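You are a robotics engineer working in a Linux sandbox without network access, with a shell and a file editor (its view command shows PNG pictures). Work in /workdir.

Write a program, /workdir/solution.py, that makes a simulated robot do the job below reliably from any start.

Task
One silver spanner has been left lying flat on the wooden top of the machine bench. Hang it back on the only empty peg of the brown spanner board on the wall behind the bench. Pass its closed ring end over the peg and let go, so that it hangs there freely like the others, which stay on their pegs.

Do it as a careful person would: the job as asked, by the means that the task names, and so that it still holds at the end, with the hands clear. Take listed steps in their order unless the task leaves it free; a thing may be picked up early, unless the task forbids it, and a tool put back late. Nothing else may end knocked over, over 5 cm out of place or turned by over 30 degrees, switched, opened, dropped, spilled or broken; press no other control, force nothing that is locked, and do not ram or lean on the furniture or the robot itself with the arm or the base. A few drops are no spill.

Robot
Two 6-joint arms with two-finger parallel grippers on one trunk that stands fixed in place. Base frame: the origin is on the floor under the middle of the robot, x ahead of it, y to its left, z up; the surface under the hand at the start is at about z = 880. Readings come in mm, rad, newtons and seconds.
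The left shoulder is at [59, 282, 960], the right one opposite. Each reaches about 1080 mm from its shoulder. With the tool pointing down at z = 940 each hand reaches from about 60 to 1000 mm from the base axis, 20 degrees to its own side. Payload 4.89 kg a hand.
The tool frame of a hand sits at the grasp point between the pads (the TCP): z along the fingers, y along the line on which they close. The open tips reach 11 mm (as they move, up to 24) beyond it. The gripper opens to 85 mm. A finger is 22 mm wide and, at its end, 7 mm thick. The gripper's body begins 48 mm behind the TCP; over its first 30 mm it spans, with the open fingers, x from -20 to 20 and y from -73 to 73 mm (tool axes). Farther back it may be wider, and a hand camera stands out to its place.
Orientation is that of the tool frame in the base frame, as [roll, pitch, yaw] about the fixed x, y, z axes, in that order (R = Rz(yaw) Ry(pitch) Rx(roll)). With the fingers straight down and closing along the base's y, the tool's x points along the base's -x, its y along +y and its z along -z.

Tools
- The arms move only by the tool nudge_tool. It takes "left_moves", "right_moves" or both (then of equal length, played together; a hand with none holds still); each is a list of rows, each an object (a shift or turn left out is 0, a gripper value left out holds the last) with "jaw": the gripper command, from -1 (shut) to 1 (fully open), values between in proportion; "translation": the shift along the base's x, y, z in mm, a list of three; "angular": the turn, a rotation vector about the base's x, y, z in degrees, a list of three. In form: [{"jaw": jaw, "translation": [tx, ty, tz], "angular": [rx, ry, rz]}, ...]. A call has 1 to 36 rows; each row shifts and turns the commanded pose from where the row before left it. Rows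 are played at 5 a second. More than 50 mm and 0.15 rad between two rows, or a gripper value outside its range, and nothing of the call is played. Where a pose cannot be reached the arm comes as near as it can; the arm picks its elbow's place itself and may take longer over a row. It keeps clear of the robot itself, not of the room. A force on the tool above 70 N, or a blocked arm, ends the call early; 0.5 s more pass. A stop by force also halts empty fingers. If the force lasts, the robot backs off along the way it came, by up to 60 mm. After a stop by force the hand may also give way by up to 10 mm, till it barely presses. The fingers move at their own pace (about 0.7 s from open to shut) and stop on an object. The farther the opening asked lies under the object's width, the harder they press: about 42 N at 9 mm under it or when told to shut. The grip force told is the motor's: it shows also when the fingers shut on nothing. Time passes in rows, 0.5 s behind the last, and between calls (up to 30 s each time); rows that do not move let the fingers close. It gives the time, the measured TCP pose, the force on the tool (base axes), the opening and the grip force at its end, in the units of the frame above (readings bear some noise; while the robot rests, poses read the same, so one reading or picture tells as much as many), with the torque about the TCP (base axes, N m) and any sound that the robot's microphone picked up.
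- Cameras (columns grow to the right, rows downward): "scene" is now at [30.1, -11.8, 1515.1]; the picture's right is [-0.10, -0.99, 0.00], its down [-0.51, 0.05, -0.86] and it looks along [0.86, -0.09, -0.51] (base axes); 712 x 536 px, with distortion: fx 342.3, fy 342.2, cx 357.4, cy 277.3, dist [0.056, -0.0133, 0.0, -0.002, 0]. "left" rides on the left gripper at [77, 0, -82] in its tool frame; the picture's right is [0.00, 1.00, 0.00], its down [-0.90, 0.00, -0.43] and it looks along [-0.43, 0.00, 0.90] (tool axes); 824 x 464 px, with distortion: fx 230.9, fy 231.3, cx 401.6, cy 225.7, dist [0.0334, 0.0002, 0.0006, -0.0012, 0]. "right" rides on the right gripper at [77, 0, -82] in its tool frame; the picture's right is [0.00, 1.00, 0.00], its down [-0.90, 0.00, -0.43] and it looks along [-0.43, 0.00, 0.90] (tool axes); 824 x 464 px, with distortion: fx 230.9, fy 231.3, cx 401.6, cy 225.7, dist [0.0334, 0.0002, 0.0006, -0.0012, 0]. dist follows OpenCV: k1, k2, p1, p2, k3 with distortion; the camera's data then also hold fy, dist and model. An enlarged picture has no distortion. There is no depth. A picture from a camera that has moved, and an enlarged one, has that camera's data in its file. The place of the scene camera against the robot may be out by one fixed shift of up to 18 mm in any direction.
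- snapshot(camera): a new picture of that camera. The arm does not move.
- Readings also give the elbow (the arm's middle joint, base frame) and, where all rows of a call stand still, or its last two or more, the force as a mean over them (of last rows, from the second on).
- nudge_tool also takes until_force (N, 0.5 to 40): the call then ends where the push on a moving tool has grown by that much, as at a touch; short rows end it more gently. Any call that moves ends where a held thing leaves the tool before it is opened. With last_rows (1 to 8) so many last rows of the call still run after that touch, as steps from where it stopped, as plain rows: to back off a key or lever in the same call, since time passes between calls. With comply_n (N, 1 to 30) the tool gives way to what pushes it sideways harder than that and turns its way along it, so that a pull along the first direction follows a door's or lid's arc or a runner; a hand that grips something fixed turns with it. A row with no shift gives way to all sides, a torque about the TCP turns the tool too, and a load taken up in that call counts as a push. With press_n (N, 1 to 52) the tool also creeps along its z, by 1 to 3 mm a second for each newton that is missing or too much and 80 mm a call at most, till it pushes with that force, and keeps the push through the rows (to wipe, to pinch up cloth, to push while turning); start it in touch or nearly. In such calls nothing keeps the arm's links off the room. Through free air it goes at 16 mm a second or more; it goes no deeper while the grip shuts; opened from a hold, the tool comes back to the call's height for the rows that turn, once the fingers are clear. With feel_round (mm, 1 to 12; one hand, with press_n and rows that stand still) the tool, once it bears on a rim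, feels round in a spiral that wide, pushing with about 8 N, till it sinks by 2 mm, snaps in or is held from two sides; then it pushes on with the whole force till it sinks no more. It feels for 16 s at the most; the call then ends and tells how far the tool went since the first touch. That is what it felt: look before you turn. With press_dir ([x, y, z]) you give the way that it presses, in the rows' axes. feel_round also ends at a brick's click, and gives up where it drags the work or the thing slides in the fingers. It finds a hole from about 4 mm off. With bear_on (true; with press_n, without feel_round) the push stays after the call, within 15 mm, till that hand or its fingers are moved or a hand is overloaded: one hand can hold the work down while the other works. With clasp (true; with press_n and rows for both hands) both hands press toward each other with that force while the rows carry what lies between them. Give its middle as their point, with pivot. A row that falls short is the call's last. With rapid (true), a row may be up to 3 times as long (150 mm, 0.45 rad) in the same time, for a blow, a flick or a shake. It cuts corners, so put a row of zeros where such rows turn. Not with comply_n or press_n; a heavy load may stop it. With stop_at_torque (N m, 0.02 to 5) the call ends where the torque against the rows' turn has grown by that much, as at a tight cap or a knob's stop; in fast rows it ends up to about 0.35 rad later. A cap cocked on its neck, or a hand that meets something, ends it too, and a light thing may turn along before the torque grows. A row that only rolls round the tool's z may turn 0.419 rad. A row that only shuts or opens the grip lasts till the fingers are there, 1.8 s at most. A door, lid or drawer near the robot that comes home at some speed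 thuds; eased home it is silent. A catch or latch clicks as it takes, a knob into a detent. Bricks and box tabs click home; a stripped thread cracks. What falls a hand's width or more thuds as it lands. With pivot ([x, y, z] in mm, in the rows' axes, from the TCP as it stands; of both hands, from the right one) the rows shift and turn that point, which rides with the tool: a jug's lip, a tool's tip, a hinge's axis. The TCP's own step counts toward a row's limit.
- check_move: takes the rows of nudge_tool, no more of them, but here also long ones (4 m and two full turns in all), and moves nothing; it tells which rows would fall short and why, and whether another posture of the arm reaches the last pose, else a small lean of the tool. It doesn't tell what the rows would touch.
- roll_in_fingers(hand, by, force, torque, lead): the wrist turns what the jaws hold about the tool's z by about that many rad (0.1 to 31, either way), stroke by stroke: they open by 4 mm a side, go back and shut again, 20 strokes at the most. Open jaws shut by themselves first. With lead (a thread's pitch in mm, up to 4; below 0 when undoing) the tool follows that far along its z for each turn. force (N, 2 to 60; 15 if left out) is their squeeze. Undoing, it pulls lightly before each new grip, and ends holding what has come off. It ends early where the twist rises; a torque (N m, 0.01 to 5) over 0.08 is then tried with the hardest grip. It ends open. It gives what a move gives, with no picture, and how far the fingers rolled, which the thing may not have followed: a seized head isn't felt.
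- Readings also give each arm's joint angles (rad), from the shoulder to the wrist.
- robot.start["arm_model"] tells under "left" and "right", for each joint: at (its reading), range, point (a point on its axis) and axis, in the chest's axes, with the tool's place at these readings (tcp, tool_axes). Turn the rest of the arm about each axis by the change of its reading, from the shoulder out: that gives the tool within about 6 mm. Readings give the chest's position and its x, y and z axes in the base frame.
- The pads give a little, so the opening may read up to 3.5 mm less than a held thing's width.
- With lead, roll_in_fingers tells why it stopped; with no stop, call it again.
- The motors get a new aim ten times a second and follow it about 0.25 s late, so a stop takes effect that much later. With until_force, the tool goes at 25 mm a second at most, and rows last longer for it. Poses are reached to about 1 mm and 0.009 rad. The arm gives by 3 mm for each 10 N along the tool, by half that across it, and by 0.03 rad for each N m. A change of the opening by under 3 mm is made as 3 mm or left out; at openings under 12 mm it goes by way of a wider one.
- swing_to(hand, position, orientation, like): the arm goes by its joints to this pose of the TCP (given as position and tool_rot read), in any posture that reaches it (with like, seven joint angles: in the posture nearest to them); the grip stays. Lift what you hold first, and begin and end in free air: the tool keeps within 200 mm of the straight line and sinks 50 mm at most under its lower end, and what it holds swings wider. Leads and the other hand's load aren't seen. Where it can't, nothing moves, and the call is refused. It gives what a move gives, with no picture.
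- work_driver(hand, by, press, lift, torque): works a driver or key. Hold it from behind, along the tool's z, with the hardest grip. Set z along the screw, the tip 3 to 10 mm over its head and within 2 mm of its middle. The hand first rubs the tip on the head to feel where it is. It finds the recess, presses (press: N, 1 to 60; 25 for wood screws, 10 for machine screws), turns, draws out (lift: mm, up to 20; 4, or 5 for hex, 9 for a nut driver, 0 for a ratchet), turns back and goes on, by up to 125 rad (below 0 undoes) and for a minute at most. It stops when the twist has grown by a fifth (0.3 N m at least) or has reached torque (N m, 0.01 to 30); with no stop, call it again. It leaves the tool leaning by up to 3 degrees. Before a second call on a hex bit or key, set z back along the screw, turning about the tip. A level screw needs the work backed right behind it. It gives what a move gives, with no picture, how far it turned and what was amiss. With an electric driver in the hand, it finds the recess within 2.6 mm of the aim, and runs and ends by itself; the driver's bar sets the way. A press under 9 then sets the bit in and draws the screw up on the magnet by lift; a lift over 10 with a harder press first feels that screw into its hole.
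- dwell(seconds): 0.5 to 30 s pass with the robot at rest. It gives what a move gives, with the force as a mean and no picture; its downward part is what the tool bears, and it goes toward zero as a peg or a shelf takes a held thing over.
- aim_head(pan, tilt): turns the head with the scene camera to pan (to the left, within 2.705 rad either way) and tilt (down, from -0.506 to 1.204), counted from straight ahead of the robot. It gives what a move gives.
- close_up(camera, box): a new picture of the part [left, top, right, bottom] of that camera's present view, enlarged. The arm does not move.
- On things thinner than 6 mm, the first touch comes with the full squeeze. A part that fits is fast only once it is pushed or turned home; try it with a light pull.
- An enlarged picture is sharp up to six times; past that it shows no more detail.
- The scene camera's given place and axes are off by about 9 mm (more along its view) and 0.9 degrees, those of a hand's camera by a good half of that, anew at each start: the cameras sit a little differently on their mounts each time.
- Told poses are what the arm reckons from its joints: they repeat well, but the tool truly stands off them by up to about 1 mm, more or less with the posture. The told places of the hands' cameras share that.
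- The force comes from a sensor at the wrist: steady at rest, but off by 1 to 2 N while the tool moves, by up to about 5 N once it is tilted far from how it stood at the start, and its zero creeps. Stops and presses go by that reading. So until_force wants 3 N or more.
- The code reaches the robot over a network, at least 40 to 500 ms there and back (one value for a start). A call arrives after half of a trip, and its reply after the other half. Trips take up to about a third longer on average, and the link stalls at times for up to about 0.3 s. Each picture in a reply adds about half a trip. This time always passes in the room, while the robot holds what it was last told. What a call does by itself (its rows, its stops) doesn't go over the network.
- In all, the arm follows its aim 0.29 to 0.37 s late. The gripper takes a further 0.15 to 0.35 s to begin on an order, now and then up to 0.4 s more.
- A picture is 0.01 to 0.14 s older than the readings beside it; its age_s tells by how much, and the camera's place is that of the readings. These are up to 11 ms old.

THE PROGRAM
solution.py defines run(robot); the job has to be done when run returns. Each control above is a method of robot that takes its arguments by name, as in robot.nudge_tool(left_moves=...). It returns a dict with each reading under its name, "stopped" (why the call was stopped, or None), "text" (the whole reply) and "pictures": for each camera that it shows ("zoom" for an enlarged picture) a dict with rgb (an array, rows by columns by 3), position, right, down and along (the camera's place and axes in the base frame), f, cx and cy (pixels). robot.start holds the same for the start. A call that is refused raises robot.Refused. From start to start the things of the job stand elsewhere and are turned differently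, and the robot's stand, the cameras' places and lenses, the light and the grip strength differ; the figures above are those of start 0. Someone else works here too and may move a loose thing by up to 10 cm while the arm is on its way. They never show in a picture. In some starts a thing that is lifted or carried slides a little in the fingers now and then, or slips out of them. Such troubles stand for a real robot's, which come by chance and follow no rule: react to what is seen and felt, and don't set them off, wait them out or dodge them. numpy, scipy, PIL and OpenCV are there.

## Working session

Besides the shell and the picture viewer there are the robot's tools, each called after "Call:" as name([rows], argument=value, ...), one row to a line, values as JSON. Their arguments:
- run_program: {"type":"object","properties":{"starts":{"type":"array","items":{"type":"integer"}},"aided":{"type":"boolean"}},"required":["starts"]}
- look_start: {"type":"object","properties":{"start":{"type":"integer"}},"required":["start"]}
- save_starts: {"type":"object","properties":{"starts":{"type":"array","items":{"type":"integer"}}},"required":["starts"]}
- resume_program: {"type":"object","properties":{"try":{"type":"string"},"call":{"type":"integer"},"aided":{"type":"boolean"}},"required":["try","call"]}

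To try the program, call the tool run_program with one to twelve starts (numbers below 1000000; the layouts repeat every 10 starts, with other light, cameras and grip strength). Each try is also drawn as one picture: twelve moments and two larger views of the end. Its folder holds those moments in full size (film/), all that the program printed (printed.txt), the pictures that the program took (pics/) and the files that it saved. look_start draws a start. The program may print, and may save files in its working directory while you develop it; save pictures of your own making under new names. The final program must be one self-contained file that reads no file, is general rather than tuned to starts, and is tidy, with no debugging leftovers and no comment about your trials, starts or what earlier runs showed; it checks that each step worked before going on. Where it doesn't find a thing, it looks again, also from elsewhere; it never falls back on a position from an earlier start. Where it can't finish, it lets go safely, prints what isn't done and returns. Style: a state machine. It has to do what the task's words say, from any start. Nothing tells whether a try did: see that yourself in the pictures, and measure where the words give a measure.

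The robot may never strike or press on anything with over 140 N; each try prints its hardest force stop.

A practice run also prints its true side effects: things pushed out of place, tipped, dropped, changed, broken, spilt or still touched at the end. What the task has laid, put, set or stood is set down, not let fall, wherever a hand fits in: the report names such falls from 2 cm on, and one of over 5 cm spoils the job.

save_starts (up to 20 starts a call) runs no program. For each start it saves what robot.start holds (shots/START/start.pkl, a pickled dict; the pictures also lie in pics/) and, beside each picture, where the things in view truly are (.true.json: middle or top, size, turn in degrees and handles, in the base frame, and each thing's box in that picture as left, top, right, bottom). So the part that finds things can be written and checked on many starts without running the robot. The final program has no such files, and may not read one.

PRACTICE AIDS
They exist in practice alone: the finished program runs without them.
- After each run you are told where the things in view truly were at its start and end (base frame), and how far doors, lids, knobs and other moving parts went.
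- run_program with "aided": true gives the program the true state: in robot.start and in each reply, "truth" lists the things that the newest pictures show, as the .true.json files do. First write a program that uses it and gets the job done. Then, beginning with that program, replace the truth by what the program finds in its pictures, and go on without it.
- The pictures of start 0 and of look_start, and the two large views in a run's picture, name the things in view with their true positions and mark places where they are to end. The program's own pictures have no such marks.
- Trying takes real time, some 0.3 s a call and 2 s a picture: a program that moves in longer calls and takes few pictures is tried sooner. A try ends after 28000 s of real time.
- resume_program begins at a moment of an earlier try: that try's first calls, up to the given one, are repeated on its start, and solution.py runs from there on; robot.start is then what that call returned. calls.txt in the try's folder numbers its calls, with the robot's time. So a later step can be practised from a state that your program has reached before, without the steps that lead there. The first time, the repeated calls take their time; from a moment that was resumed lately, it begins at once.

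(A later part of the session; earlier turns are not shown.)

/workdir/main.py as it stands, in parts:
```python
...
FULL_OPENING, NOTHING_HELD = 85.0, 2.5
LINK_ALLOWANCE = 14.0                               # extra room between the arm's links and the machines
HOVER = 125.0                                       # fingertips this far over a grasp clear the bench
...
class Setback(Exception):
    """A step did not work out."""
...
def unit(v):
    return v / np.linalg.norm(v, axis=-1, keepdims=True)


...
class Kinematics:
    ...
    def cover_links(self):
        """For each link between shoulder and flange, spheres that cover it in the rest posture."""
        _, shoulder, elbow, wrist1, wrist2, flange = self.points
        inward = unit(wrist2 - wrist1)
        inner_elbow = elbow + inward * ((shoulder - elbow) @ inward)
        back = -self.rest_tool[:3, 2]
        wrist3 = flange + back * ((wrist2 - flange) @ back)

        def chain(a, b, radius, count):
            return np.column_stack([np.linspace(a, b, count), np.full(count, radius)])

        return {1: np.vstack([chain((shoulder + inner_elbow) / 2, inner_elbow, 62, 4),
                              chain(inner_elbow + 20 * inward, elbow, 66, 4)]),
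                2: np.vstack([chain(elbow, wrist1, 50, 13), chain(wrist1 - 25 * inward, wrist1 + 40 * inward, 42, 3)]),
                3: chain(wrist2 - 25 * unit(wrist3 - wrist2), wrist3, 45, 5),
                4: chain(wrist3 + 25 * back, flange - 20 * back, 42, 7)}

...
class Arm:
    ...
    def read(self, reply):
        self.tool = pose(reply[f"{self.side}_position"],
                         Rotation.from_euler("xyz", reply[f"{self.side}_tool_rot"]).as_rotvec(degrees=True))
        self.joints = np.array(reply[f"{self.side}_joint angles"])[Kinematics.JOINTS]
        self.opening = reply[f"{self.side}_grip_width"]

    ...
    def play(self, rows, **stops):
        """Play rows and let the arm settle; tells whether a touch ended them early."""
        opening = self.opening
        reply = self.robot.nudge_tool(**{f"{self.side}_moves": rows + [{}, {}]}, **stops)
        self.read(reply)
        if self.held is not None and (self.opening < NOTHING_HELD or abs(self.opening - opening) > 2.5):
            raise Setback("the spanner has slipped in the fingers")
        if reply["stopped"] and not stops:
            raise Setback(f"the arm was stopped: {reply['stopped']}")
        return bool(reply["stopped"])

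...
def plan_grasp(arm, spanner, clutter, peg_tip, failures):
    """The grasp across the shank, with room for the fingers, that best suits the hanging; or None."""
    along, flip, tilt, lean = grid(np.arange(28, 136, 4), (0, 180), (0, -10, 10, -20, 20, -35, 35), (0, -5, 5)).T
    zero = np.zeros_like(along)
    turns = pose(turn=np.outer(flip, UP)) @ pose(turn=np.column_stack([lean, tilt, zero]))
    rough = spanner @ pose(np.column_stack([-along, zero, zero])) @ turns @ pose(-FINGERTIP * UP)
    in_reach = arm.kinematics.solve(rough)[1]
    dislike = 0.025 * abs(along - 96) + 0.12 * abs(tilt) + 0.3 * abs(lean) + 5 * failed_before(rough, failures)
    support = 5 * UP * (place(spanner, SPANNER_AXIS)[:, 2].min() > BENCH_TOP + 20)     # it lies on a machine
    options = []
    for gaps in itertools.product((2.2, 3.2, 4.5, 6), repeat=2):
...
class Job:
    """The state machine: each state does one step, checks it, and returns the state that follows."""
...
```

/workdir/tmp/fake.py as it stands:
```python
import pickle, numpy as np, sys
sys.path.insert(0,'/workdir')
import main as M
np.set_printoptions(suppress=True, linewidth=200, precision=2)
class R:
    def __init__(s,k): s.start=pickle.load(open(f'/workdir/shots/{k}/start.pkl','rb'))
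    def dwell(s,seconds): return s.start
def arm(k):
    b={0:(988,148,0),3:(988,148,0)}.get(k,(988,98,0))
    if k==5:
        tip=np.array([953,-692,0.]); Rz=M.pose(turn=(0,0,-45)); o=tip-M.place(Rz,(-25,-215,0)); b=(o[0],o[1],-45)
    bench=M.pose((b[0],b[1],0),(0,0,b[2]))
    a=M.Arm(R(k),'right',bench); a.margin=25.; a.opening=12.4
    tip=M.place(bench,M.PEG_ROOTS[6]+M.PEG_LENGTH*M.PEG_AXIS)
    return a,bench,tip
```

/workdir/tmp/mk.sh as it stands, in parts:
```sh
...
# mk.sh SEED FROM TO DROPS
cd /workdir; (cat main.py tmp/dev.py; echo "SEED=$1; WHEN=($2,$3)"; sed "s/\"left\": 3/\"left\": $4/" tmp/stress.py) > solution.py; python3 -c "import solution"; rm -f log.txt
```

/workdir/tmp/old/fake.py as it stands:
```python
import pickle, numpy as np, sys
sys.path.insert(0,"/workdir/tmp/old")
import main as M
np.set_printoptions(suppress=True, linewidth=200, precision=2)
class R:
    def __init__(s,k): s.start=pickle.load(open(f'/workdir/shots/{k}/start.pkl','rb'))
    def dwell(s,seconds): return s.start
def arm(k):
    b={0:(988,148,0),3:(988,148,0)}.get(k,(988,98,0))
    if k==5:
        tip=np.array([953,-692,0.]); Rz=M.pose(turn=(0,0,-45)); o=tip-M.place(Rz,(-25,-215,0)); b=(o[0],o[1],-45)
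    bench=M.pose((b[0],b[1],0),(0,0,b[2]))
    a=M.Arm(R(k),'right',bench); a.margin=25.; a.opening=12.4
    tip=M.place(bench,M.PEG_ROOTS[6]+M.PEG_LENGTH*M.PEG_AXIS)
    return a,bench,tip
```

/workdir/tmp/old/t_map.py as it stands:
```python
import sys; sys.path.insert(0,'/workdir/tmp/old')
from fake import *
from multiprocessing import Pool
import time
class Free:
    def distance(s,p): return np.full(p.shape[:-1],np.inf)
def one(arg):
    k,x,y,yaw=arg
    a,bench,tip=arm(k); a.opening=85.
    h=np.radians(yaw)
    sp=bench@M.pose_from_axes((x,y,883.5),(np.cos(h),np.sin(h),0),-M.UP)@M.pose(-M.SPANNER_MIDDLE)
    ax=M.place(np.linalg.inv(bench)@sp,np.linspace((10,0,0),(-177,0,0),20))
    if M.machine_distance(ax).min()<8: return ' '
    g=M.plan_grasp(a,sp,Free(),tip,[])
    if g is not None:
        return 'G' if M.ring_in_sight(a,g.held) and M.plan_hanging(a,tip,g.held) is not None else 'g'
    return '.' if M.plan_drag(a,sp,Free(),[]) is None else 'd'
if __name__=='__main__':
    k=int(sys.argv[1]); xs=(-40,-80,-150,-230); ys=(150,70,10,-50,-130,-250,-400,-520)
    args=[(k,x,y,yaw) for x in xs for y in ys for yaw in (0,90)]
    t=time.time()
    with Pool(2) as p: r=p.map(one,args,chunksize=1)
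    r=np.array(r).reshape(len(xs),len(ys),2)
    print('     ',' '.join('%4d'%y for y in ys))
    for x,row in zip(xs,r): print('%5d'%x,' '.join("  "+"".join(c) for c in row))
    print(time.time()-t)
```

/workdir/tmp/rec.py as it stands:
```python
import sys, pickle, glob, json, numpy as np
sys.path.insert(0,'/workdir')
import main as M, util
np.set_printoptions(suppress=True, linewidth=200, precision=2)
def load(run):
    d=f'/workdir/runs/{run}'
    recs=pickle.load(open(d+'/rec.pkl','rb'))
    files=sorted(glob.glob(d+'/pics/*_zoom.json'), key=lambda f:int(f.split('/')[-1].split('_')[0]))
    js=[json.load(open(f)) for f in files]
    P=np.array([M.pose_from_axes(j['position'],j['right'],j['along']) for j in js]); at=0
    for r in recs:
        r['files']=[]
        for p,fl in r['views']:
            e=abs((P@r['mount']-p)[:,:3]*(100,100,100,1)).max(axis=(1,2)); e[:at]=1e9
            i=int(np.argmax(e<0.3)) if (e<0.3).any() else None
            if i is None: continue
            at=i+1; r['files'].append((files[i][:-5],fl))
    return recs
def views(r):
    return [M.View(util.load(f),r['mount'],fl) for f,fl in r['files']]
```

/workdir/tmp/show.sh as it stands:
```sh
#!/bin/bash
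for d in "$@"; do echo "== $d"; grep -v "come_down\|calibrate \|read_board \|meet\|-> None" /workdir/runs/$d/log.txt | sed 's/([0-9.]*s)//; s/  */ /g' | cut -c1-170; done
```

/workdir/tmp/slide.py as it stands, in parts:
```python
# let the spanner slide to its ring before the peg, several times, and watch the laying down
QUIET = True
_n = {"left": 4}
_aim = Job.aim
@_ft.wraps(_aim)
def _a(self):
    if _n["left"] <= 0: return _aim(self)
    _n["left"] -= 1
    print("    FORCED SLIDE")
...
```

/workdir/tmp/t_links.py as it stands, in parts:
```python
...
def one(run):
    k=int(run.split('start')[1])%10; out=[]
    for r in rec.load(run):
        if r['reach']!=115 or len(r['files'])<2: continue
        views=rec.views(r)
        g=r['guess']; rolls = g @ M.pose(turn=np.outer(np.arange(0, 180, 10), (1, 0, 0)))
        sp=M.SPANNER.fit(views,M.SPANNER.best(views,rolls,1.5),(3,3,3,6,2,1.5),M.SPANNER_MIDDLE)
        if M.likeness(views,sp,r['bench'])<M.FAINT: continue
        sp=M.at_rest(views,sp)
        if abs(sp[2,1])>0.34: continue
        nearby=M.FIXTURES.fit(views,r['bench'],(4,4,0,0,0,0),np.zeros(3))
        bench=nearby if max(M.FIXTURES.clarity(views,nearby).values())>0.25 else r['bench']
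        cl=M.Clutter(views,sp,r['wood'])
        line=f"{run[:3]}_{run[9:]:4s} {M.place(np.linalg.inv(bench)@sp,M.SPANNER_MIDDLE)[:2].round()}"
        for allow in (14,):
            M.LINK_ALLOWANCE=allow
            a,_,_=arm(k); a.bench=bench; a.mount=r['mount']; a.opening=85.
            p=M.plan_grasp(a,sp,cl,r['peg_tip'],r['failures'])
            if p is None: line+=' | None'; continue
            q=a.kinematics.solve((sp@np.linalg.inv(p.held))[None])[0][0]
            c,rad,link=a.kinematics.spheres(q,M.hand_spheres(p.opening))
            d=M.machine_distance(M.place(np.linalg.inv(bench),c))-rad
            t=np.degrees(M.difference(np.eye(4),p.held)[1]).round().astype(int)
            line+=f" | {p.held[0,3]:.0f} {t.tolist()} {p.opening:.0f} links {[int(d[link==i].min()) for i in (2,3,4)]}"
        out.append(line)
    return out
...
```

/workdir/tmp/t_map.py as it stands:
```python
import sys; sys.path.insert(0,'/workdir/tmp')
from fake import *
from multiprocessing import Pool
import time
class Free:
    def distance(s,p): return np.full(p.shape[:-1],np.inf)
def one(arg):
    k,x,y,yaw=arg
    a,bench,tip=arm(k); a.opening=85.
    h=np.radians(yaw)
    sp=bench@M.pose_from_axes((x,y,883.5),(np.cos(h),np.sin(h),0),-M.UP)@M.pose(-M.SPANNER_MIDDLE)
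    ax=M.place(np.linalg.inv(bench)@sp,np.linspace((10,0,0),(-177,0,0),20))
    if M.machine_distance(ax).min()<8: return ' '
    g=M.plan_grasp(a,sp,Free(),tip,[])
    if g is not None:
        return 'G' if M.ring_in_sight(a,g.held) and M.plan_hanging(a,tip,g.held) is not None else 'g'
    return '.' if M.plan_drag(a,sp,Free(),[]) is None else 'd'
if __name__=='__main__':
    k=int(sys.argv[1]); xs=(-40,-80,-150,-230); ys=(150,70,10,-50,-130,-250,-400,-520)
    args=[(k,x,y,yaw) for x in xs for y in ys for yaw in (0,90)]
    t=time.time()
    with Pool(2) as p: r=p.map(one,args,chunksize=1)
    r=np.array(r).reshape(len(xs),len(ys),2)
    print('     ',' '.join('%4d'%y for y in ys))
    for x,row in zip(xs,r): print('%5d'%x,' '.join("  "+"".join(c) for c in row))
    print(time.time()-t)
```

```bash
cd /workdir; mkdir -p tmp/old && cp tmp/main_v5_final10of10.py tmp/old/main.py && sed 's#sys.path.insert(0,./workdir.)#sys.path.insert(0,"/workdir/tmp/old")#' tmp/fake.py > tmp/old/fake.py && sed "s#/workdir/tmp'#/workdir/tmp/old'#" tmp/sim.py > tmp/old/sim.py && sed "s#/workdir/tmp'#/workdir/tmp/old'#" tmp/t_map.py > tmp/old/t_map.py
export OMP_NUM_THREADS=1
(cd tmp/old && timeout 560 python sim.py > sim.out 2>&1) & (timeout 560 python tmp/sim.py > tmp/sim.out 2>&1); wait
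echo OLD; cut -c1-150 tmp/old/sim.out | sed 's/\[[^]]*\]/v/g'; echo NEW; cut -c1-150 tmp/sim.out | sed 's/\[[^]]*\]/v/g'
```

```text
OLD
3 (0) 3 (0) 3 (0) 2 (3) 3 (0) 3 (0) 3 (2) 3 (1) 
3 (1) 3 (0) 3 (0) 2 (3) 3 (0) 3 (0) 3 (2) 3 (1) 
(-657, -160) 1s v v v v v
(-600, -150) 1s v v v v v
(-400, -150) 1s v v v v v
(-217, -7) 3s v v v v
(-63, 11) 3s v v v v
(-130, -154) 1s v v v v v
(-265, -53) 2s v v v v v
(-200, 100) 5s v
(-40, -300) 0s v v v v v
3 routes 85 max t 0.9485101699829102 v
3 (0) 3 (0) 3 (0) 2 (3) 3 (0) 3 (0) 3 (2) 3 (1) 
3 (1) 3 (0) 3 (0) 2 (2) 3 (0) 3 (1) 3 (1) 3 (1) 
(-657, -160) 1s v v v v v
(-600, -150) 1s v v v v v
(-400, -150) 1s v v v v v
(-217, -7) 3s v v v v
(-63, 11) 3s v v v v
(-130, -154) 1s v v v v v
(-265, -53) 2s v v v v v
(-200, 100) 5s v
(-40, -300) 0s v v v v v
5 routes 85 max t 0.8510291576385498 v
3 (0) 3 (0) 3 (0) 2 (2) 3 (0) 3 (0) 3 (3) 3 (1) 
3 (0) 3 (0) 3 (0) 2 (2) 3 (0) 3 (0) 3 (2) 3 (1) 
(-657, -160) 1s v v v v v
(-600, -150) 1s v v v v v
(-400, -150) 1s v v v v v
(-217, -7) 3s v v v v
(-63, 11) 2s v v v v
(-130, -154) 1s v v v v v
(-265, -53) 2s v v v v v
(-200, 100) 5s v v v
(-40, -300) 0s v v v v v
7 routes 87 max t 1.8051905632019043 v
NEW
3 (0) 3 (0) 3 (0) 2 (3) 3 (0) 3 (0) 3 (2) 3 (1) 
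3 (1) 3 (0) 3 (0) 2 (3) 3 (0) 3 (0) 3 (3) 3 (1) 
(-657, -160) 1s v v v v v
(-600, -150) 1s v v v v v
(-400, -150) 1s v v v v v
(-217, -7) 3s v v v v
(-63, 11) 4s v v v v
(-130, -154) 1s v v v v v
(-265, -53) 2s v v v v v
(-200, 100) 5s v
(-40, -300) 1s v v v v v
3 routes 85 max t 1.0156841278076172 v
3 (0) 3 (0) 3 (0) 2 (3) 3 (0) 3 (0) 3 (2) 3 (1) 
3 (1) 3 (0) 3 (0) 2 (3) 3 (0) 3 (3) 3 (2) 3 (0) 
(-657, -160) 1s v v v v v
(-600, -150) 1s v v v v v
(-400, -150) 1s v v v v v
(-217, -7) 3s v v v v
(-63, 11) 3s v v v v
(-130, -154) 1s v v v v v
(-265, -53) 2s v v v v v
(-200, 100) 5s v
(-40, -300) 0s v v v v v
5 routes 85 max t 1.915928602218628 v
3 (0) 3 (0) 3 (0) 2 (2) 3 (0) 3 (0) 3 (2) 3 (1) 
3 (0) 3 (0) 3 (0) 2 (2) 3 (0) 3 (0) 3 (2) 3 (1) 
(-657, -160) 1s v v v v v
(-600, -150) 1s v v v v v
(-400, -150) 1s v v v v v
(-217, -7) 3s v v v v
(-63, 11) 2s v v v v
(-130, -154) 1s v v v v v
(-265, -53) 2s v v v v v
(-200, 100) 5s v
(-40, -300) 0s v v v v v
7 routes 85 max t 0.9468855857849121 v
```

```bash
cd /workdir; python - <<'EOF'
s=open('main.py').read()
def rep(a,b):
    global s
    assert s.count(a)==1,(a,s.count(a))
    s=s.replace(a,b)
rep("LINK_ALLOWANCE = 14.0  ","LINK_ALLOWANCE = 7.0   ")
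rep("""2: np.vstack([chain(elbow, wrist1, 50, 13), chain(wrist1 - 25 * inward, wrist1 + 40 * inward, 42, 3)]),""",
"""2: np.vstack([chain(elbow, wrist1, 57, 13), chain(wrist1, wrist1 + 42 * unit(wrist1 - elbow), 38, 2),
                              chain(wrist1 - 25 * inward, wrist1 + 40 * inward, 46, 3)]),""")
open('main.py','w').write(s)
EOF
awk 'length>120' main.py; diff tmp/main_v5_final10of10.py main.py
sed -i 's/for allow in (14,)/for allow in (7,)/' tmp/t_links.py
OMP_NUM_THREADS=1 timeout 500 python tmp/t_links.py | grep -v "\[0, 0, 0\] 24 links \[[2-9][0-9]"
```

```text
76a77
> LINK_ALLOWANCE = 7.0                                # extra room between the arm's links and the machines
622c623,624
<                 2: np.vstack([chain(elbow, wrist1, 50, 9), chain(wrist1 - 25 * inward, wrist1 + 40 * inward, 46, 3)]),
---
>                 2: np.vstack([chain(elbow, wrist1, 57, 13), chain(wrist1, wrist1 + 42 * unit(wrist1 - elbow), 38, 2),
>                               chain(wrist1 - 25 * inward, wrist1 + 40 * inward, 46, 3)]),
735c737
<         room, kept_out = machine_distance(on_bench), crowded | (link < 5)
---
>         room, kept_out = machine_distance(on_bench) - LINK_ALLOWANCE * (link < 5), crowded | (link < 5)
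926c928
<     ways = shifted(np.reshape(tools, (-1, 1, 4, 4)), np.outer(np.linspace(5, HOVER, 6), UP))
---
>     ways = shifted(np.reshape(tools, (-1, 1, 4, 4)), np.outer(np.linspace(0, HOVER, 6), UP))
967c969
<         if can_come_down(arm, spanner @ tool, opening)[0]:
---
>         if can_come_down(arm, shifted(spanner @ tool, support), opening)[0]:
024_3    [-412. -194.] | 95 [-5, 10, 0] 24 links [20, 77, 85]
024_3    [-412. -195.] | 95 [-5, 10, 0] 24 links [20, 77, 84]
024_3    [-211. -305.] | 96 [0, 0, 0] 24 links [18, 16, 93]
024_3    [-208. -305.] | 96 [0, 0, 0] 24 links [19, 17, 96]
024_4    [-242. -175.] | 96 [0, 0, 0] 24 links [13, 81, 84]
024_4    [-266. -227.] | 95 [0, -10, 0] 24 links [25, 90, 95]
024_5    [-404. -152.] | 68 [0, 0, 0] 24 links [11, 19, 18]
025_0    [-611. -196.] | 96 [0, 0, 0] 24 links [11, 108, 100]
025_0    [-238. -258.] | 96 [0, 0, 0] 24 links [12, 30, 84]
025_0    [-235. -261.] | 96 [0, 0, 0] 24 links [13, 29, 84]
025_0    [-249. -260.] | 84 [0, 0, 0] 24 links [8, 35, 81]
025_0    [-238. -258.] | 96 [0, 0, 0] 24 links [12, 30, 84]
025_7    [-237. -255.] | 96 [0, 0, 0] 24 links [8, 37, 86]
025_7    [-236. -253.] | 96 [0, 0, 0] 24 links [8, 38, 88]
025_7    [-248. -260.] | 56 [0, 0, 0] 24 links [8, 59, 105]
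025_7    [-236. -254.] | 96 [0, 0, 0] 24 links [8, 38, 87]
026_113  [-283. -214.] | 96 [-5, 0, 0] 24 links [17, 71, 103]
026_113  [-283. -214.] | 96 [-5, 0, 0] 24 links [17, 71, 102]
026_113  [-235. -280.] | 96 [0, 0, 0] 24 links [13, 21, 80]
026_113  [-219. -292.] | 96 [0, 0, 0] 24 links [16, 17, 88]
026_115  [-404. -152.] | 68 [0, 0, 0] 24 links [11, 19, 18]
026_116  [-574. -193.] | 96 [0, 0, 0] 24 links [9, 97, 93]
026_117  [-483. -173.] | 95 [0, -10, 0] 24 links [14, 51, 54]
026_118  [-496. -151.] | 76 [0, 0, 0] 24 links [12, 27, 26]
```

```bash
cd /workdir; export OMP_NUM_THREADS=1
for f in tmp/t_map.py tmp/old/t_map.py; do sed -i 's/xs=(-40,-80,-150,-230); ys=(150,70,10,-50,-130,-250,-400,-520)/xs=(-150,-230,-290,-360,-430,-500,-570,-650); ys=(-150,-180,-210,-240,-270,-300,-325,-400)/; s/for yaw in (0,90)/for yaw in (0,45,90,180)/; s/len(ys),2)/len(ys),4)/; s/"  "+"".join/"".join/' $f; done
(cd tmp/old; timeout 280 python t_map.py 7); timeout 290 python tmp/t_map.py 7
```

```text
      -150 -180 -210 -240 -270 -300 -325 -400
 -150 GGGG GGGG GGGG GGGG GGGG GGGG gGGG gGGG
 -230 GGGG GGGG GGGG GGGG GGGG GGGG GGGG gGGG
 -290 GGGG GGGG GGGG GGGG G GG G GG   G    g 
 -360 G  G G  G GG G GG G GG G G  G          
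 -430 G  G G  G GG G GGGG GG G d  d          
 -500 G  G G  G GG G GGGG GG G d  g          
 -570 G  G G  G GG G GG G GG G GG G  g       
 -650 G GG G GG G GG GGGG GGGG GGGG GGGG  GG 
90.03686094284058
      -150 -180 -210 -240 -270 -300 -325 -400
 -150 GGGG GGGG GGGG GGGG GGGG GGGG gGGG gGGG
 -230 GGGG GGGG GGGG GGGG GGGG GGGG GGGG gGGG
 -290 GGGG GGGG GGGG GGGG G GG G GG   G    g 
 -360 G  G G  G GG G GG G GG G g  G          
 -430 G  G G  G GG G GGGG GG G d  d          
 -500 G  G G  G GG G GGGG GG G d  g          
 -570 G  G G  G GG G GG G GG G GG G  g       
 -650 G GG G GG G GG GGGG GGGG GGGG GGGG  GG 
132.1001856327057
```

```bash
cd /workdir; cp main.py tmp/main_v6.py; python - <<'EOF'
s=open('main.py').read()
a="(0, -10, 10, -20, 20, -35, 35), (0, -5, 5)).T"; assert s.count(a)==1
s=s.replace(a,"TILTS, (-5, 5)).T")
s+=open('tmp/dev.py').read()
s+='''
QUIET = True
def run(robot):
    global TILTS
    TILTS = (10,) if int(robot.start["pictures"]["scene"]["rgb"].sum()) % 2 else (-10,)
    Job(robot).run()
'''
open('solution.py','w').write(s)
EOF
python -c "import solution"; rm -f log.txt
```

```text
(no output)
```

Call:
run_program(starts=[0,1,6,8,9], aided=true)

```text
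start 0: the program ran to its end; ended at 226 s after 87 calls; force stops 0; side effects: none; picture: runs/034_start0/film.png
truly, at the start (base frame, mm): spanner middle [331.0, -11.0, 883.0], turned 33.0 degrees; seventh spanner peg top [963.0, -65.0, 1547.0], turned -90.0 degrees; arbor press ram middle [490.0, 130.0, 1175.0], slid to 0.0 (shut 0.0, open 78.0); ultrasonic bath lid middle [538.0, -350.0, 1078.0], turned to -0.0 degrees (shut 0.0, open 100.0); arbor press lever middle [612.0, 62.0, 1342.0], turned to 0.0 degrees (shut 0.0, open 124.0); ultrasonic start button middle [432.0, -360.0, 935.0], slid to -0.0 (shut 0.0, open 5.0); ultrasonic timer dial middle [429.0, -295.0, 920.0], turned to 0.0 degrees (shut 0.0, open 60.0); ultrasonic bath switch middle [424.0, -230.0, 919.0], turned to -25.0 degrees (shut -25.0, open 25.0); drill quill middle [510.0, 630.0, 1253.0], slid to -0.0 (shut 0.0, open 70.0); cream case bearing middle [598.0, -70.0, 958.0], slid to 0.0 (shut 0.0, open 10.0); drilled mounting plate middle [480.0, 430.0, 886.0], turned 78.0 degrees; crankcase half middle [598.0, -70.0, 917.0], turned 90.0 degrees; greasy bearing middle [350.0, -450.0, 885.0], turned 90.0 degrees; shop rag middle [728.0, 392.0, 881.0], its own corners [[827.0, 288.0, 881.0], [833.0, 486.0, 881.0], [634.0, 492.0, 881.0], [628.0, 295.0, 881.0]], 100% lying open
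truly, at the end (base frame, mm): spanner middle [961.0, -65.0, 1455.0], turned -77.0 degrees; seventh spanner peg top [963.0, -65.0, 1547.0], turned -90.0 degrees; arbor press ram middle [490.0, 130.0, 1175.0], slid to 0.0 (shut 0.0, open 78.0); ultrasonic bath lid middle [538.0, -350.0, 1078.0], turned to -0.0 degrees (shut 0.0, open 100.0); arbor press lever middle [612.0, 62.0, 1342.0], turned to 0.0 degrees (shut 0.0, open 124.0); ultrasonic start button middle [432.0, -360.0, 935.0], slid to -0.0 (shut 0.0, open 5.0); ultrasonic timer dial middle [429.0, -295.0, 920.0], turned to 0.0 degrees (shut 0.0, open 60.0); ultrasonic bath switch middle [424.0, -230.0, 919.0], turned to -25.0 degrees (shut -25.0, open 25.0); drill quill middle [510.0, 630.0, 1253.0], slid to -0.0 (shut 0.0, open 70.0); cream case bearing middle [598.0, -70.0, 958.0], slid to 0.0 (shut 0.0, open 10.0); drilled mounting plate middle [480.0, 430.0, 886.0], turned 78.0 degrees; crankcase half middle [598.0, -70.0, 917.0], turned 90.0 degrees; greasy bearing middle [350.0, -450.0, 885.0], turned 90.0 degrees; shop rag middle [728.0, 392.0, 881.0], its own corners [[827.0, 288.0, 881.0], [833.0, 486.0, 881.0], [634.0, 492.0, 881.0], [628.0, 295.0, 881.0]], 100% lying open
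truly, parts that move: arbor press ram slides from 0 (shut) to 78 (open) mm: 0 at the start, 0 to 0 on the way, 0 at the end; ultrasonic bath lid turns from 0 (shut) to 100 (open) degrees: -0 at the start, -0 to -0 on the way, -0 at the end; arbor press lever turns from 0 (shut) to 124 (open) degrees: 0 at the start, 0 to 0 on the way, 0 at the end; ultrasonic start button slides from 0 (shut) to 5 (open) mm: -0 at the start, -0 to -0 on the way, -0 at the end; ultrasonic timer dial turns from 0 (shut) to 60 (open) degrees: 0 at the start, 0 to 0 on the way, 0 at the end; ultrasonic bath switch turns from -25 (shut) to 25 (open) degrees: -25 at the start, -25 to -25 on the way, -25 at the end; drill quill slides from 0 (shut) to 70 (open) mm: -0 at the start, -0 to -0 on the way, -0 at the end; cream case bearing slides from 0 (shut) to 10 (open) mm: 0 at the start, 0 to 0 on the way, 0 at the end
Done: the spanner hangs on its peg.

start 1: the program ran to its end; ended at 268 s after 93 calls; force stops 0; side effects: none; picture: runs/034_start1/film.png
truly, at the start (base frame, mm): spanner middle [391.0, -50.0, 883.0], turned 90.0 degrees; seventh spanner peg top [963.0, -115.0, 1547.0], turned -90.0 degrees; ultrasonic bath lid middle [538.0, -400.0, 1078.0], turned to -0.0 degrees (shut 0.0, open 100.0); arbor press ram middle [490.0, 80.0, 1175.0], slid to 0.0 (shut 0.0, open 78.0); drill quill middle [510.0, 580.0, 1253.0], slid to -0.0 (shut 0.0, open 70.0); drill guard middle [445.0, 580.0, 1215.0], turned to 0.0 degrees (shut 0.0, open 110.0); arbor press lever middle [612.0, 12.0, 1342.0], turned to 0.0 degrees (shut 0.0, open 124.0); ultrasonic bath switch middle [424.0, -280.0, 919.0], turned to -25.0 degrees (shut -25.0, open 25.0); cream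 case bearing middle [447.0, -120.0, 958.0], slid to 0.0 (shut 0.0, open 10.0); drill feed lever middle [529.0, 495.0, 1475.0], turned to -0.0 degrees (shut 0.0, open 100.0); ultrasonic timer dial middle [429.0, -345.0, 920.0], turned to 0.0 degrees (shut 0.0, open 60.0); ultrasonic start button middle [432.0, -410.0, 935.0], slid to -0.0 (shut 0.0, open 5.0); drilled mounting plate middle [480.0, 380.0, 886.0], turned 78.0 degrees; crankcase half middle [447.0, -120.0, 917.0], turned 90.0 degrees; shop rag middle [728.0, 342.0, 881.0], its own corners [[827.0, 238.0, 881.0], [833.0, 436.0, 881.0], [634.0, 442.0, 881.0], [628.0, 245.0, 881.0]], 100% lying open; greasy bearing middle [350.0, -500.0, 885.0], turned 90.0 degrees
truly, at the end (base frame, mm): spanner middle [960.0, -115.0, 1455.0], turned -91.0 degrees; seventh spanner peg top [963.0, -115.0, 1547.0], turned -90.0 degrees; ultrasonic bath lid middle [538.0, -400.0, 1078.0], turned to -0.0 degrees (shut 0.0, open 100.0); arbor press ram middle [490.0, 80.0, 1175.0], slid to 0.0 (shut 0.0, open 78.0); drill quill middle [510.0, 580.0, 1253.0], slid to -0.0 (shut 0.0, open 70.0); drill guard middle [445.0, 580.0, 1215.0], turned to 0.0 degrees (shut 0.0, open 110.0); arbor press lever middle [612.0, 12.0, 1342.0], turned to 0.0 degrees (shut 0.0, open 124.0); cream case bearing middle [447.0, -120.0, 958.0], slid to 0.0 (shut 0.0, open 10.0); ultrasonic bath switch middle [424.0, -280.0, 919.0], turned to -25.0 degrees (shut -25.0, open 25.0); drill feed lever middle [529.0, 495.0, 1475.0], turned to -0.0 degrees (shut 0.0, open 100.0); ultrasonic timer dial middle [429.0, -345.0, 920.0], turned to 0.0 degrees (shut 0.0, open 60.0); ultrasonic start button middle [432.0, -410.0, 935.0], slid to -0.0 (shut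 0.0, open 5.0); drilled mounting plate middle [480.0, 380.0, 886.0], turned 78.0 degrees; crankcase half middle [447.0, -120.0, 917.0], turned 90.0 degrees; shop rag middle [728.0, 342.0, 881.0], its own corners [[827.0, 238.0, 881.0], [833.0, 436.0, 881.0], [634.0, 442.0, 881.0], [628.0, 245.0, 881.0]], 100% lying open; greasy bearing middle [350.0, -500.0, 885.0], turned 90.0 degrees
truly, parts that move: ultrasonic bath lid turns from 0 (shut) to 100 (open) degrees: -0 at the start, -0 to -0 on the way, -0 at the end; arbor press ram slides from 0 (shut) to 78 (open) mm: 0 at the start, 0 to 0 on the way, 0 at the end; drill quill slides from 0 (shut) to 70 (open) mm: -0 at the start, -0 to -0 on the way, -0 at the end; drill guard turns from 0 (shut) to 110 (open) degrees: 0 at the start, 0 to 0 on the way, 0 at the end; arbor press lever turns from 0 (shut) to 124 (open) degrees: 0 at the start, 0 to 0 on the way, 0 at the end; ultrasonic bath switch turns from -25 (shut) to 25 (open) degrees: -25 at the start, -25 to -25 on the way, -25 at the end; cream case bearing slides from 0 (shut) to 10 (open) mm: 0 at the start, 0 to 0 on the way, 0 at the end; drill feed lever turns from 0 (shut) to 100 (open) degrees: -0 at the start, -0 to -0 on the way, -0 at the end
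Done: the spanner hangs on its peg.

start 6: the program ran to its end; ended at 144 s after 58 calls; force stops 0; side effects: none; picture: runs/034_start6/film.png
truly, at the start (base frame, mm): spanner middle [366.0, -62.0, 883.0], turned -74.0 degrees; seventh spanner peg top [963.0, -115.0, 1547.0], turned -90.0 degrees; ultrasonic bath lid middle [538.0, -400.0, 1078.0], turned to -0.0 degrees (shut 0.0, open 100.0); arbor press ram middle [490.0, 80.0, 1175.0], slid to 0.0 (shut 0.0, open 78.0); drill quill middle [510.0, 580.0, 1253.0], slid to -0.0 (shut 0.0, open 70.0); drill guard middle [445.0, 580.0, 1215.0], turned to 0.0 degrees (shut 0.0, open 110.0); arbor press lever middle [612.0, 12.0, 1342.0], turned to 0.0 degrees (shut 0.0, open 124.0); cream case bearing middle [557.0, -120.0, 958.0], slid to 0.0 (shut 0.0, open 10.0); ultrasonic bath switch middle [424.0, -280.0, 919.0], turned to -25.0 degrees (shut -25.0, open 25.0); ultrasonic timer dial middle [429.0, -345.0, 920.0], turned to 0.0 degrees (shut 0.0, open 60.0); ultrasonic start button middle [432.0, -410.0, 935.0], slid to -0.0 (shut 0.0, open 5.0); drilled mounting plate middle [480.0, 380.0, 886.0], turned 78.0 degrees; crankcase half middle [557.0, -120.0, 917.0], turned 90.0 degrees; shop rag middle [728.0, 342.0, 881.0], its own corners [[827.0, 238.0, 881.0], [833.0, 436.0, 881.0], [634.0, 442.0, 881.0], [628.0, 245.0, 881.0]], 100% lying open; greasy bearing middle [350.0, -500.0, 885.0], turned 90.0 degrees
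truly, at the end (base frame, mm): spanner middle [961.0, -115.0, 1455.0], turned -81.0 degrees; seventh spanner peg top [963.0, -115.0, 1547.0], turned -90.0 degrees; ultrasonic bath lid middle [538.0, -400.0, 1078.0], turned to -0.0 degrees (shut 0.0, open 100.0); arbor press ram middle [490.0, 80.0, 1175.0], slid to 0.0 (shut 0.0, open 78.0); drill quill middle [510.0, 580.0, 1253.0], slid to -0.0 (shut 0.0, open 70.0); drill guard middle [445.0, 580.0, 1215.0], turned to 0.0 degrees (shut 0.0, open 110.0); arbor press lever middle [612.0, 12.0, 1342.0], turned to 0.0 degrees (shut 0.0, open 124.0); cream case bearing middle [557.0, -120.0, 958.0], slid to 0.0 (shut 0.0, open 10.0); ultrasonic bath switch middle [424.0, -280.0, 919.0], turned to -25.0 degrees (shut -25.0, open 25.0); ultrasonic timer dial middle [429.0, -345.0, 920.0], turned to 0.0 degrees (shut 0.0, open 60.0); ultrasonic start button middle [432.0, -410.0, 935.0], slid to -0.0 (shut 0.0, open 5.0); drilled mounting plate middle [480.0, 380.0, 886.0], turned 78.0 degrees; crankcase half middle [557.0, -120.0, 917.0], turned 90.0 degrees; shop rag middle [728.0, 342.0, 881.0], its own corners [[827.0, 238.0, 881.0], [833.0, 436.0, 881.0], [634.0, 442.0, 881.0], [628.0, 245.0, 881.0]], 100% lying open; greasy bearing middle [350.0, -500.0, 885.0], turned 90.0 degrees
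truly, parts that move: ultrasonic bath lid turns from 0 (shut) to 100 (open) degrees: -0 at the start, -0 to -0 on the way, -0 at the end; arbor press ram slides from 0 (shut) to 78 (open) mm: 0 at the start, 0 to 0 on the way, 0 at the end; drill quill slides from 0 (shut) to 70 (open) mm: -0 at the start, -0 to -0 on the way, -0 at the end; drill guard turns from 0 (shut) to 110 (open) degrees: 0 at the start, 0 to 0 on the way, 0 at the end; arbor press lever turns from 0 (shut) to 124 (open) degrees: 0 at the start, 0 to 0 on the way, 0 at the end; cream case bearing slides from 0 (shut) to 10 (open) mm: 0 at the start, 0 to 0 on the way, 0 at the end; ultrasonic bath switch turns from -25 (shut) to 25 (open) degrees: -25 at the start, -25 to -25 on the way, -25 at the end; ultrasonic timer dial turns from 0 (shut) to 60 (open) degrees: 0 at the start, 0 to 0 on the way, 0 at the end
Done: the spanner hangs on its peg.

start 8: the program ran to its end; ended at 188 s after 64 calls; force stops 0; side effects: none; picture: runs/034_start8/film.png
truly, at the start (base frame, mm): spanner middle [493.0, -50.0, 883.0], turned 90.0 degrees; seventh spanner peg top [963.0, -115.0, 1547.0], turned -90.0 degrees; ultrasonic bath lid middle [538.0, -400.0, 1078.0], turned to -0.0 degrees (shut 0.0, open 100.0); arbor press ram middle [490.0, 80.0, 1175.0], slid to 0.0 (shut 0.0, open 78.0); drill quill middle [510.0, 580.0, 1253.0], slid to -0.0 (shut 0.0, open 70.0); drill guard middle [445.0, 580.0, 1215.0], turned to 0.0 degrees (shut 0.0, open 110.0); arbor press lever middle [612.0, 12.0, 1342.0], turned to 0.0 degrees (shut 0.0, open 124.0); cream case bearing middle [549.0, -120.0, 958.0], slid to 0.0 (shut 0.0, open 10.0); ultrasonic bath switch middle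 [424.0, -280.0, 919.0], turned to -25.0 degrees (shut -25.0, open 25.0); drill feed lever middle [529.0, 495.0, 1475.0], turned to -0.0 degrees (shut 0.0, open 100.0); ultrasonic timer dial middle [429.0, -345.0, 920.0], turned to -0.0 degrees (shut 0.0, open 60.0); ultrasonic start button middle [432.0, -410.0, 935.0], slid to -0.0 (shut 0.0, open 5.0); drilled mounting plate middle [480.0, 380.0, 886.0], turned 78.0 degrees; crankcase half middle [549.0, -120.0, 917.0], turned 90.0 degrees; shop rag middle [728.0, 342.0, 881.0], its own corners [[827.0, 238.0, 881.0], [833.0, 436.0, 881.0], [634.0, 442.0, 881.0], [628.0, 245.0, 881.0]], 100% lying open; greasy bearing middle [350.0, -500.0, 885.0], turned 90.0 degrees
truly, at the end (base frame, mm): spanner middle [961.0, -115.0, 1455.0], turned -84.0 degrees; seventh spanner peg top [963.0, -115.0, 1547.0], turned -90.0 degrees; ultrasonic bath lid middle [538.0, -400.0, 1078.0], turned to -0.0 degrees (shut 0.0, open 100.0); arbor press ram middle [490.0, 80.0, 1175.0], slid to 0.0 (shut 0.0, open 78.0); drill quill middle [510.0, 580.0, 1253.0], slid to -0.0 (shut 0.0, open 70.0); drill guard middle [445.0, 580.0, 1215.0], turned to 0.0 degrees (shut 0.0, open 110.0); arbor press lever middle [612.0, 12.0, 1342.0], turned to 0.0 degrees (shut 0.0, open 124.0); cream case bearing middle [549.0, -120.0, 958.0], slid to 0.0 (shut 0.0, open 10.0); ultrasonic bath switch middle [424.0, -280.0, 919.0], turned to -25.0 degrees (shut -25.0, open 25.0); drill feed lever middle [529.0, 495.0, 1475.0], turned to -0.0 degrees (shut 0.0, open 100.0); ultrasonic timer dial middle [429.0, -345.0, 920.0], turned to -0.0 degrees (shut 0.0, open 60.0); ultrasonic start button middle [432.0, -410.0, 935.0], slid to -0.0 (shut 0.0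, open 5.0); drilled mounting plate middle [480.0, 380.0, 886.0], turned 78.0 degrees; crankcase half middle [549.0, -120.0, 917.0], turned 90.0 degrees; shop rag middle [728.0, 342.0, 881.0], its own corners [[827.0, 238.0, 881.0], [833.0, 436.0, 881.0], [634.0, 442.0, 881.0], [628.0, 245.0, 881.0]], 100% lying open; greasy bearing middle [350.0, -500.0, 885.0], turned 90.0 degrees
truly, parts that move: ultrasonic bath lid turns from 0 (shut) to 100 (open) degrees: -0 at the start, -0 to -0 on the way, -0 at the end; arbor press ram slides from 0 (shut) to 78 (open) mm: 0 at the start, 0 to 0 on the way, 0 at the end; drill quill slides from 0 (shut) to 70 (open) mm: -0 at the start, -0 to -0 on the way, -0 at the end; drill guard turns from 0 (shut) to 110 (open) degrees: 0 at the start, 0 to 0 on the way, 0 at the end; arbor press lever turns from 0 (shut) to 124 (open) degrees: 0 at the start, 0 to 0 on the way, 0 at the end; cream case bearing slides from 0 (shut) to 10 (open) mm: 0 at the start, 0 to 0 on the way, 0 at the end; ultrasonic bath switch turns from -25 (shut) to 25 (open) degrees: -25 at the start, -25 to -25 on the way, -25 at the end; drill feed lever turns from 0 (shut) to 100 (open) degrees: -0 at the start, -0 to -0 on the way, -0 at the end
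Done: the spanner hangs on its peg.

start 9: the program ran to its end; ended at 175 s after 60 calls; force stops 0; side effects: none; picture: runs/034_start9/film.png
truly, at the start (base frame, mm): spanner middle [397.0, -63.0, 883.0], turned 76.0 degrees; seventh spanner peg top [963.0, -115.0, 1547.0], turned -90.0 degrees; ultrasonic bath lid middle [538.0, -400.0, 1078.0], turned to -0.0 degrees (shut 0.0, open 100.0); arbor press ram middle [490.0, 80.0, 1175.0], slid to 0.0 (shut 0.0, open 78.0); drill quill middle [510.0, 580.0, 1253.0], slid to -0.0 (shut 0.0, open 70.0); drill guard middle [445.0, 580.0, 1215.0], turned to 0.0 degrees (shut 0.0, open 110.0); arbor press lever middle [612.0, 12.0, 1342.0], turned to 0.0 degrees (shut 0.0, open 124.0); ultrasonic bath switch middle [424.0, -280.0, 919.0], turned to -25.0 degrees (shut -25.0, open 25.0); ultrasonic timer dial middle [429.0, -345.0, 920.0], turned to -0.0 degrees (shut 0.0, open 60.0); cream case bearing middle [598.0, -120.0, 958.0], slid to 0.0 (shut 0.0, open 10.0); ultrasonic start button middle [432.0, -410.0, 935.0], slid to -0.0 (shut 0.0, open 5.0); drilled mounting plate middle [480.0, 380.0, 886.0], turned 78.0 degrees; crankcase half middle [598.0, -120.0, 917.0], turned 90.0 degrees; shop rag middle [728.0, 342.0, 881.0], its own corners [[827.0, 238.0, 881.0], [833.0, 436.0, 881.0], [634.0, 442.0, 881.0], [628.0, 245.0, 881.0]], 100% lying open; greasy bearing middle [350.0, -500.0, 885.0], turned 90.0 degrees
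truly, at the end (base frame, mm): spanner middle [962.0, -115.0, 1455.0], turned -89.0 degrees; seventh spanner peg top [963.0, -115.0, 1547.0], turned -90.0 degrees; ultrasonic bath lid middle [538.0, -400.0, 1078.0], turned to -0.0 degrees (shut 0.0, open 100.0); arbor press ram middle [490.0, 80.0, 1175.0], slid to 0.0 (shut 0.0, open 78.0); drill quill middle [510.0, 580.0, 1253.0], slid to -0.0 (shut 0.0, open 70.0); drill guard middle [445.0, 580.0, 1215.0], turned to 0.0 degrees (shut 0.0, open 110.0); arbor press lever middle [612.0, 12.0, 1342.0], turned to 0.0 degrees (shut 0.0, open 124.0); ultrasonic bath switch middle [424.0, -280.0, 919.0], turned to -25.0 degrees (shut -25.0, open 25.0); ultrasonic timer dial middle [429.0, -345.0, 920.0], turned to -0.0 degrees (shut 0.0, open 60.0); cream case bearing middle [598.0, -120.0, 958.0], slid to 0.0 (shut 0.0, open 10.0); ultrasonic start button middle [432.0, -410.0, 935.0], slid to -0.0 (shut 0.0, open 5.0); drilled mounting plate middle [480.0, 380.0, 886.0], turned 78.0 degrees; crankcase half middle [598.0, -120.0, 917.0], turned 90.0 degrees; shop rag middle [728.0, 342.0, 881.0], its own corners [[827.0, 238.0, 881.0], [833.0, 436.0, 881.0], [634.0, 442.0, 881.0], [628.0, 245.0, 881.0]], 100% lying open; greasy bearing middle [350.0, -500.0, 885.0], turned 90.0 degrees
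truly, parts that move: ultrasonic bath lid turns from 0 (shut) to 100 (open) degrees: -0 at the start, -0 to -0 on the way, -0 at the end; arbor press ram slides from 0 (shut) to 78 (open) mm: 0 at the start, 0 to 0 on the way, 0 at the end; drill quill slides from 0 (shut) to 70 (open) mm: -0 at the start, -0 to -0 on the way, -0 at the end; drill guard turns from 0 (shut) to 110 (open) degrees: 0 at the start, 0 to 0 on the way, 0 at the end; arbor press lever turns from 0 (shut) to 124 (open) degrees: 0 at the start, 0 to 0 on the way, 0 at the end; ultrasonic bath switch turns from -25 (shut) to 25 (open) degrees: -25 at the start, -25 to -25 on the way, -25 at the end; ultrasonic timer dial turns from 0 (shut) to 60 (open) degrees: -0 at the start, -0 to -0 on the way, -0 at the end; cream case bearing slides from 0 (shut) to 10 (open) mm: 0 at the start, 0 to 0 on the way, 0 at the end
Done: the spanner hangs on its peg.
```

```bash
cd /workdir; cp main.py solution.py; tmp/show.sh 034_start0 034_start1 034_start6 034_start8 034_start9 | grep -v "route\|detect_\|at_rest"
```

```text
== 034_start0
 plan_grasp bench [989.5 148.6] [94.6 0.7 7.6] [ 5. 10. -0.] 24.4 
REACH_DOWN TAKE take: the fingers did not close on the shank
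RECOVER recover tool [ 334. -20. 1026.] w 24.8 last [331. -10. 883.] 
 plan_grasp bench [989.2 149.1] [94.6 0.7 7.6] [ 5. 10. -0.] 24.4 
 measure_held 1.2 [95.3 0.8 8.5] [-0.4 7. 0.8] 
THREAD measure_held 0.2 [95.3 0.7 8.6] [-0.4 5.3 0.7] 
RELEASE VERIFY FINISH RECOVER Done: the spanner hangs on its peg.
== 034_start1
 plan_grasp bench [988.3 100.6] [78.8 0.6 10.4] [ 5. 10. -0.] 24.4 
lay_down: the spanner has slipped in the fingers
RECOVER recover tool [ 751. -156. 1020.] w 0.0 last [ 750. -159. 886.] 
 plan_grasp bench [987.8 100.4] [94.6 -0.7 7.6] [-5. 10. 0.] 24.4 
 measure_held 2.6 [94.5 -0.4 9.2] [-0.6 8.8 0.4] 
THREAD measure_held 0.1 [94.4 -0.3 9.1] [-0.3 8.9 0.4] 
RELEASE VERIFY FINISH RECOVER Done: the spanner hangs on its peg.
== 034_start6
 plan_grasp bench [988.5 102.3] [94.6 0.7 7.6] [ 5. 10. -0.] 24.4 
 measure_held 2.3 [94.1 0.8 9.4] [ 0.2 10.9 0. ] 
THREAD measure_held 0.3 [94.1 0.7 9.1] [ 0.1 12.3 0.1] 
RELEASE VERIFY FINISH RECOVER Done: the spanner hangs on its peg.
== 034_start8
 plan_grasp bench [987.8 103. ] [63. -0.5 35.4] [ 5. -10. 0.] 24.4 
 measure_held 1.1 [62.9 0.2 36.3] [-0.1 -9.7 -0.2] 
THREAD measure_held 0.2 [62.9 0.1 36.1] [ 0.1 -9.9 0.2] 
RELEASE VERIFY FINISH RECOVER Done: the spanner hangs on its peg.
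== 034_start9
 plan_grasp bench [987.4 98.6] [70.9 0.6 36.8] [ -5. -10. -0.] 24.4 
 measure_held 1.4 [71.2 0.5 37.6] [ -0.9 -12.2 -0.2] 
THREAD measure_held 0.5 [71.1 0.2 37.2] [ -0.4 -12.6 -0.4] 
RELEASE VERIFY FINISH RECOVER Done: the spanner hangs on its peg.
```

```bash
cd /workdir; tmp/show.sh 034_start0 | head -8; python - <<'EOF'
s=open('main.py').read()
a='''        if self.held is not None and (self.opening < NOTHING_HELD or abs(self.opening - opening) > 2.5):
            raise Setback("the spanner has slipped in the fingers")
'''
b='''        if self.held is not None and self.opening < NOTHING_HELD:
            raise Setback("the spanner has dropped out of the fingers")
        if self.held is not None and abs(self.opening - opening) > 2.5:
            raise Setback("the spanner has slid in the fingers")
'''
assert s.count(a)==1
open('main.py','w').write(s.replace(a,b))
EOF
cp main.py solution.py; cp main.py tmp/main_v7.py; python -c "import solution"; awk 'length>120' solution.py; python -m pyflakes solution.py 2>&1 | head; md5sum solution.py
```

```text
== 034_start0
START_SEARCH detect_spanner 3 [429. -51. 880.] -> 0.54 [331.2 -10.5 882.6] x[-0.53 0.85 -0.01] roll -1 
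INSPECT at_rest 5 [331.1 -10.6 883.4] x[-0.53 0.85 0. ] roll -1 [0.6 0.63 0.4 0.46 0.58] 
 plan_grasp bench [989.5 148.6] [94.6 0.7 7.6] [ 5. 10. -0.] 24.4 
REACH_DOWN TAKE take: the fingers did not close on the shank
RECOVER recover tool [ 334. -20. 1026.] w 24.8 last [331. -10. 883.] 
START_SEARCH detect_spanner 3 [331. -10. 880.] -> 0.67 [341.8 -85.2 883.8] x[-0.54 0.84 -0. ] roll 2 
INSPECT at_rest 5 [341.5 -84.4 885.1] x[-0.54 0.84 -0. ] roll -4 [0.62 0.65 0.46 0.36 0.61] 
python3.13: No module named pyflakes
ce8d172c3cc73c9b15383280cde4018c  solution.py
```

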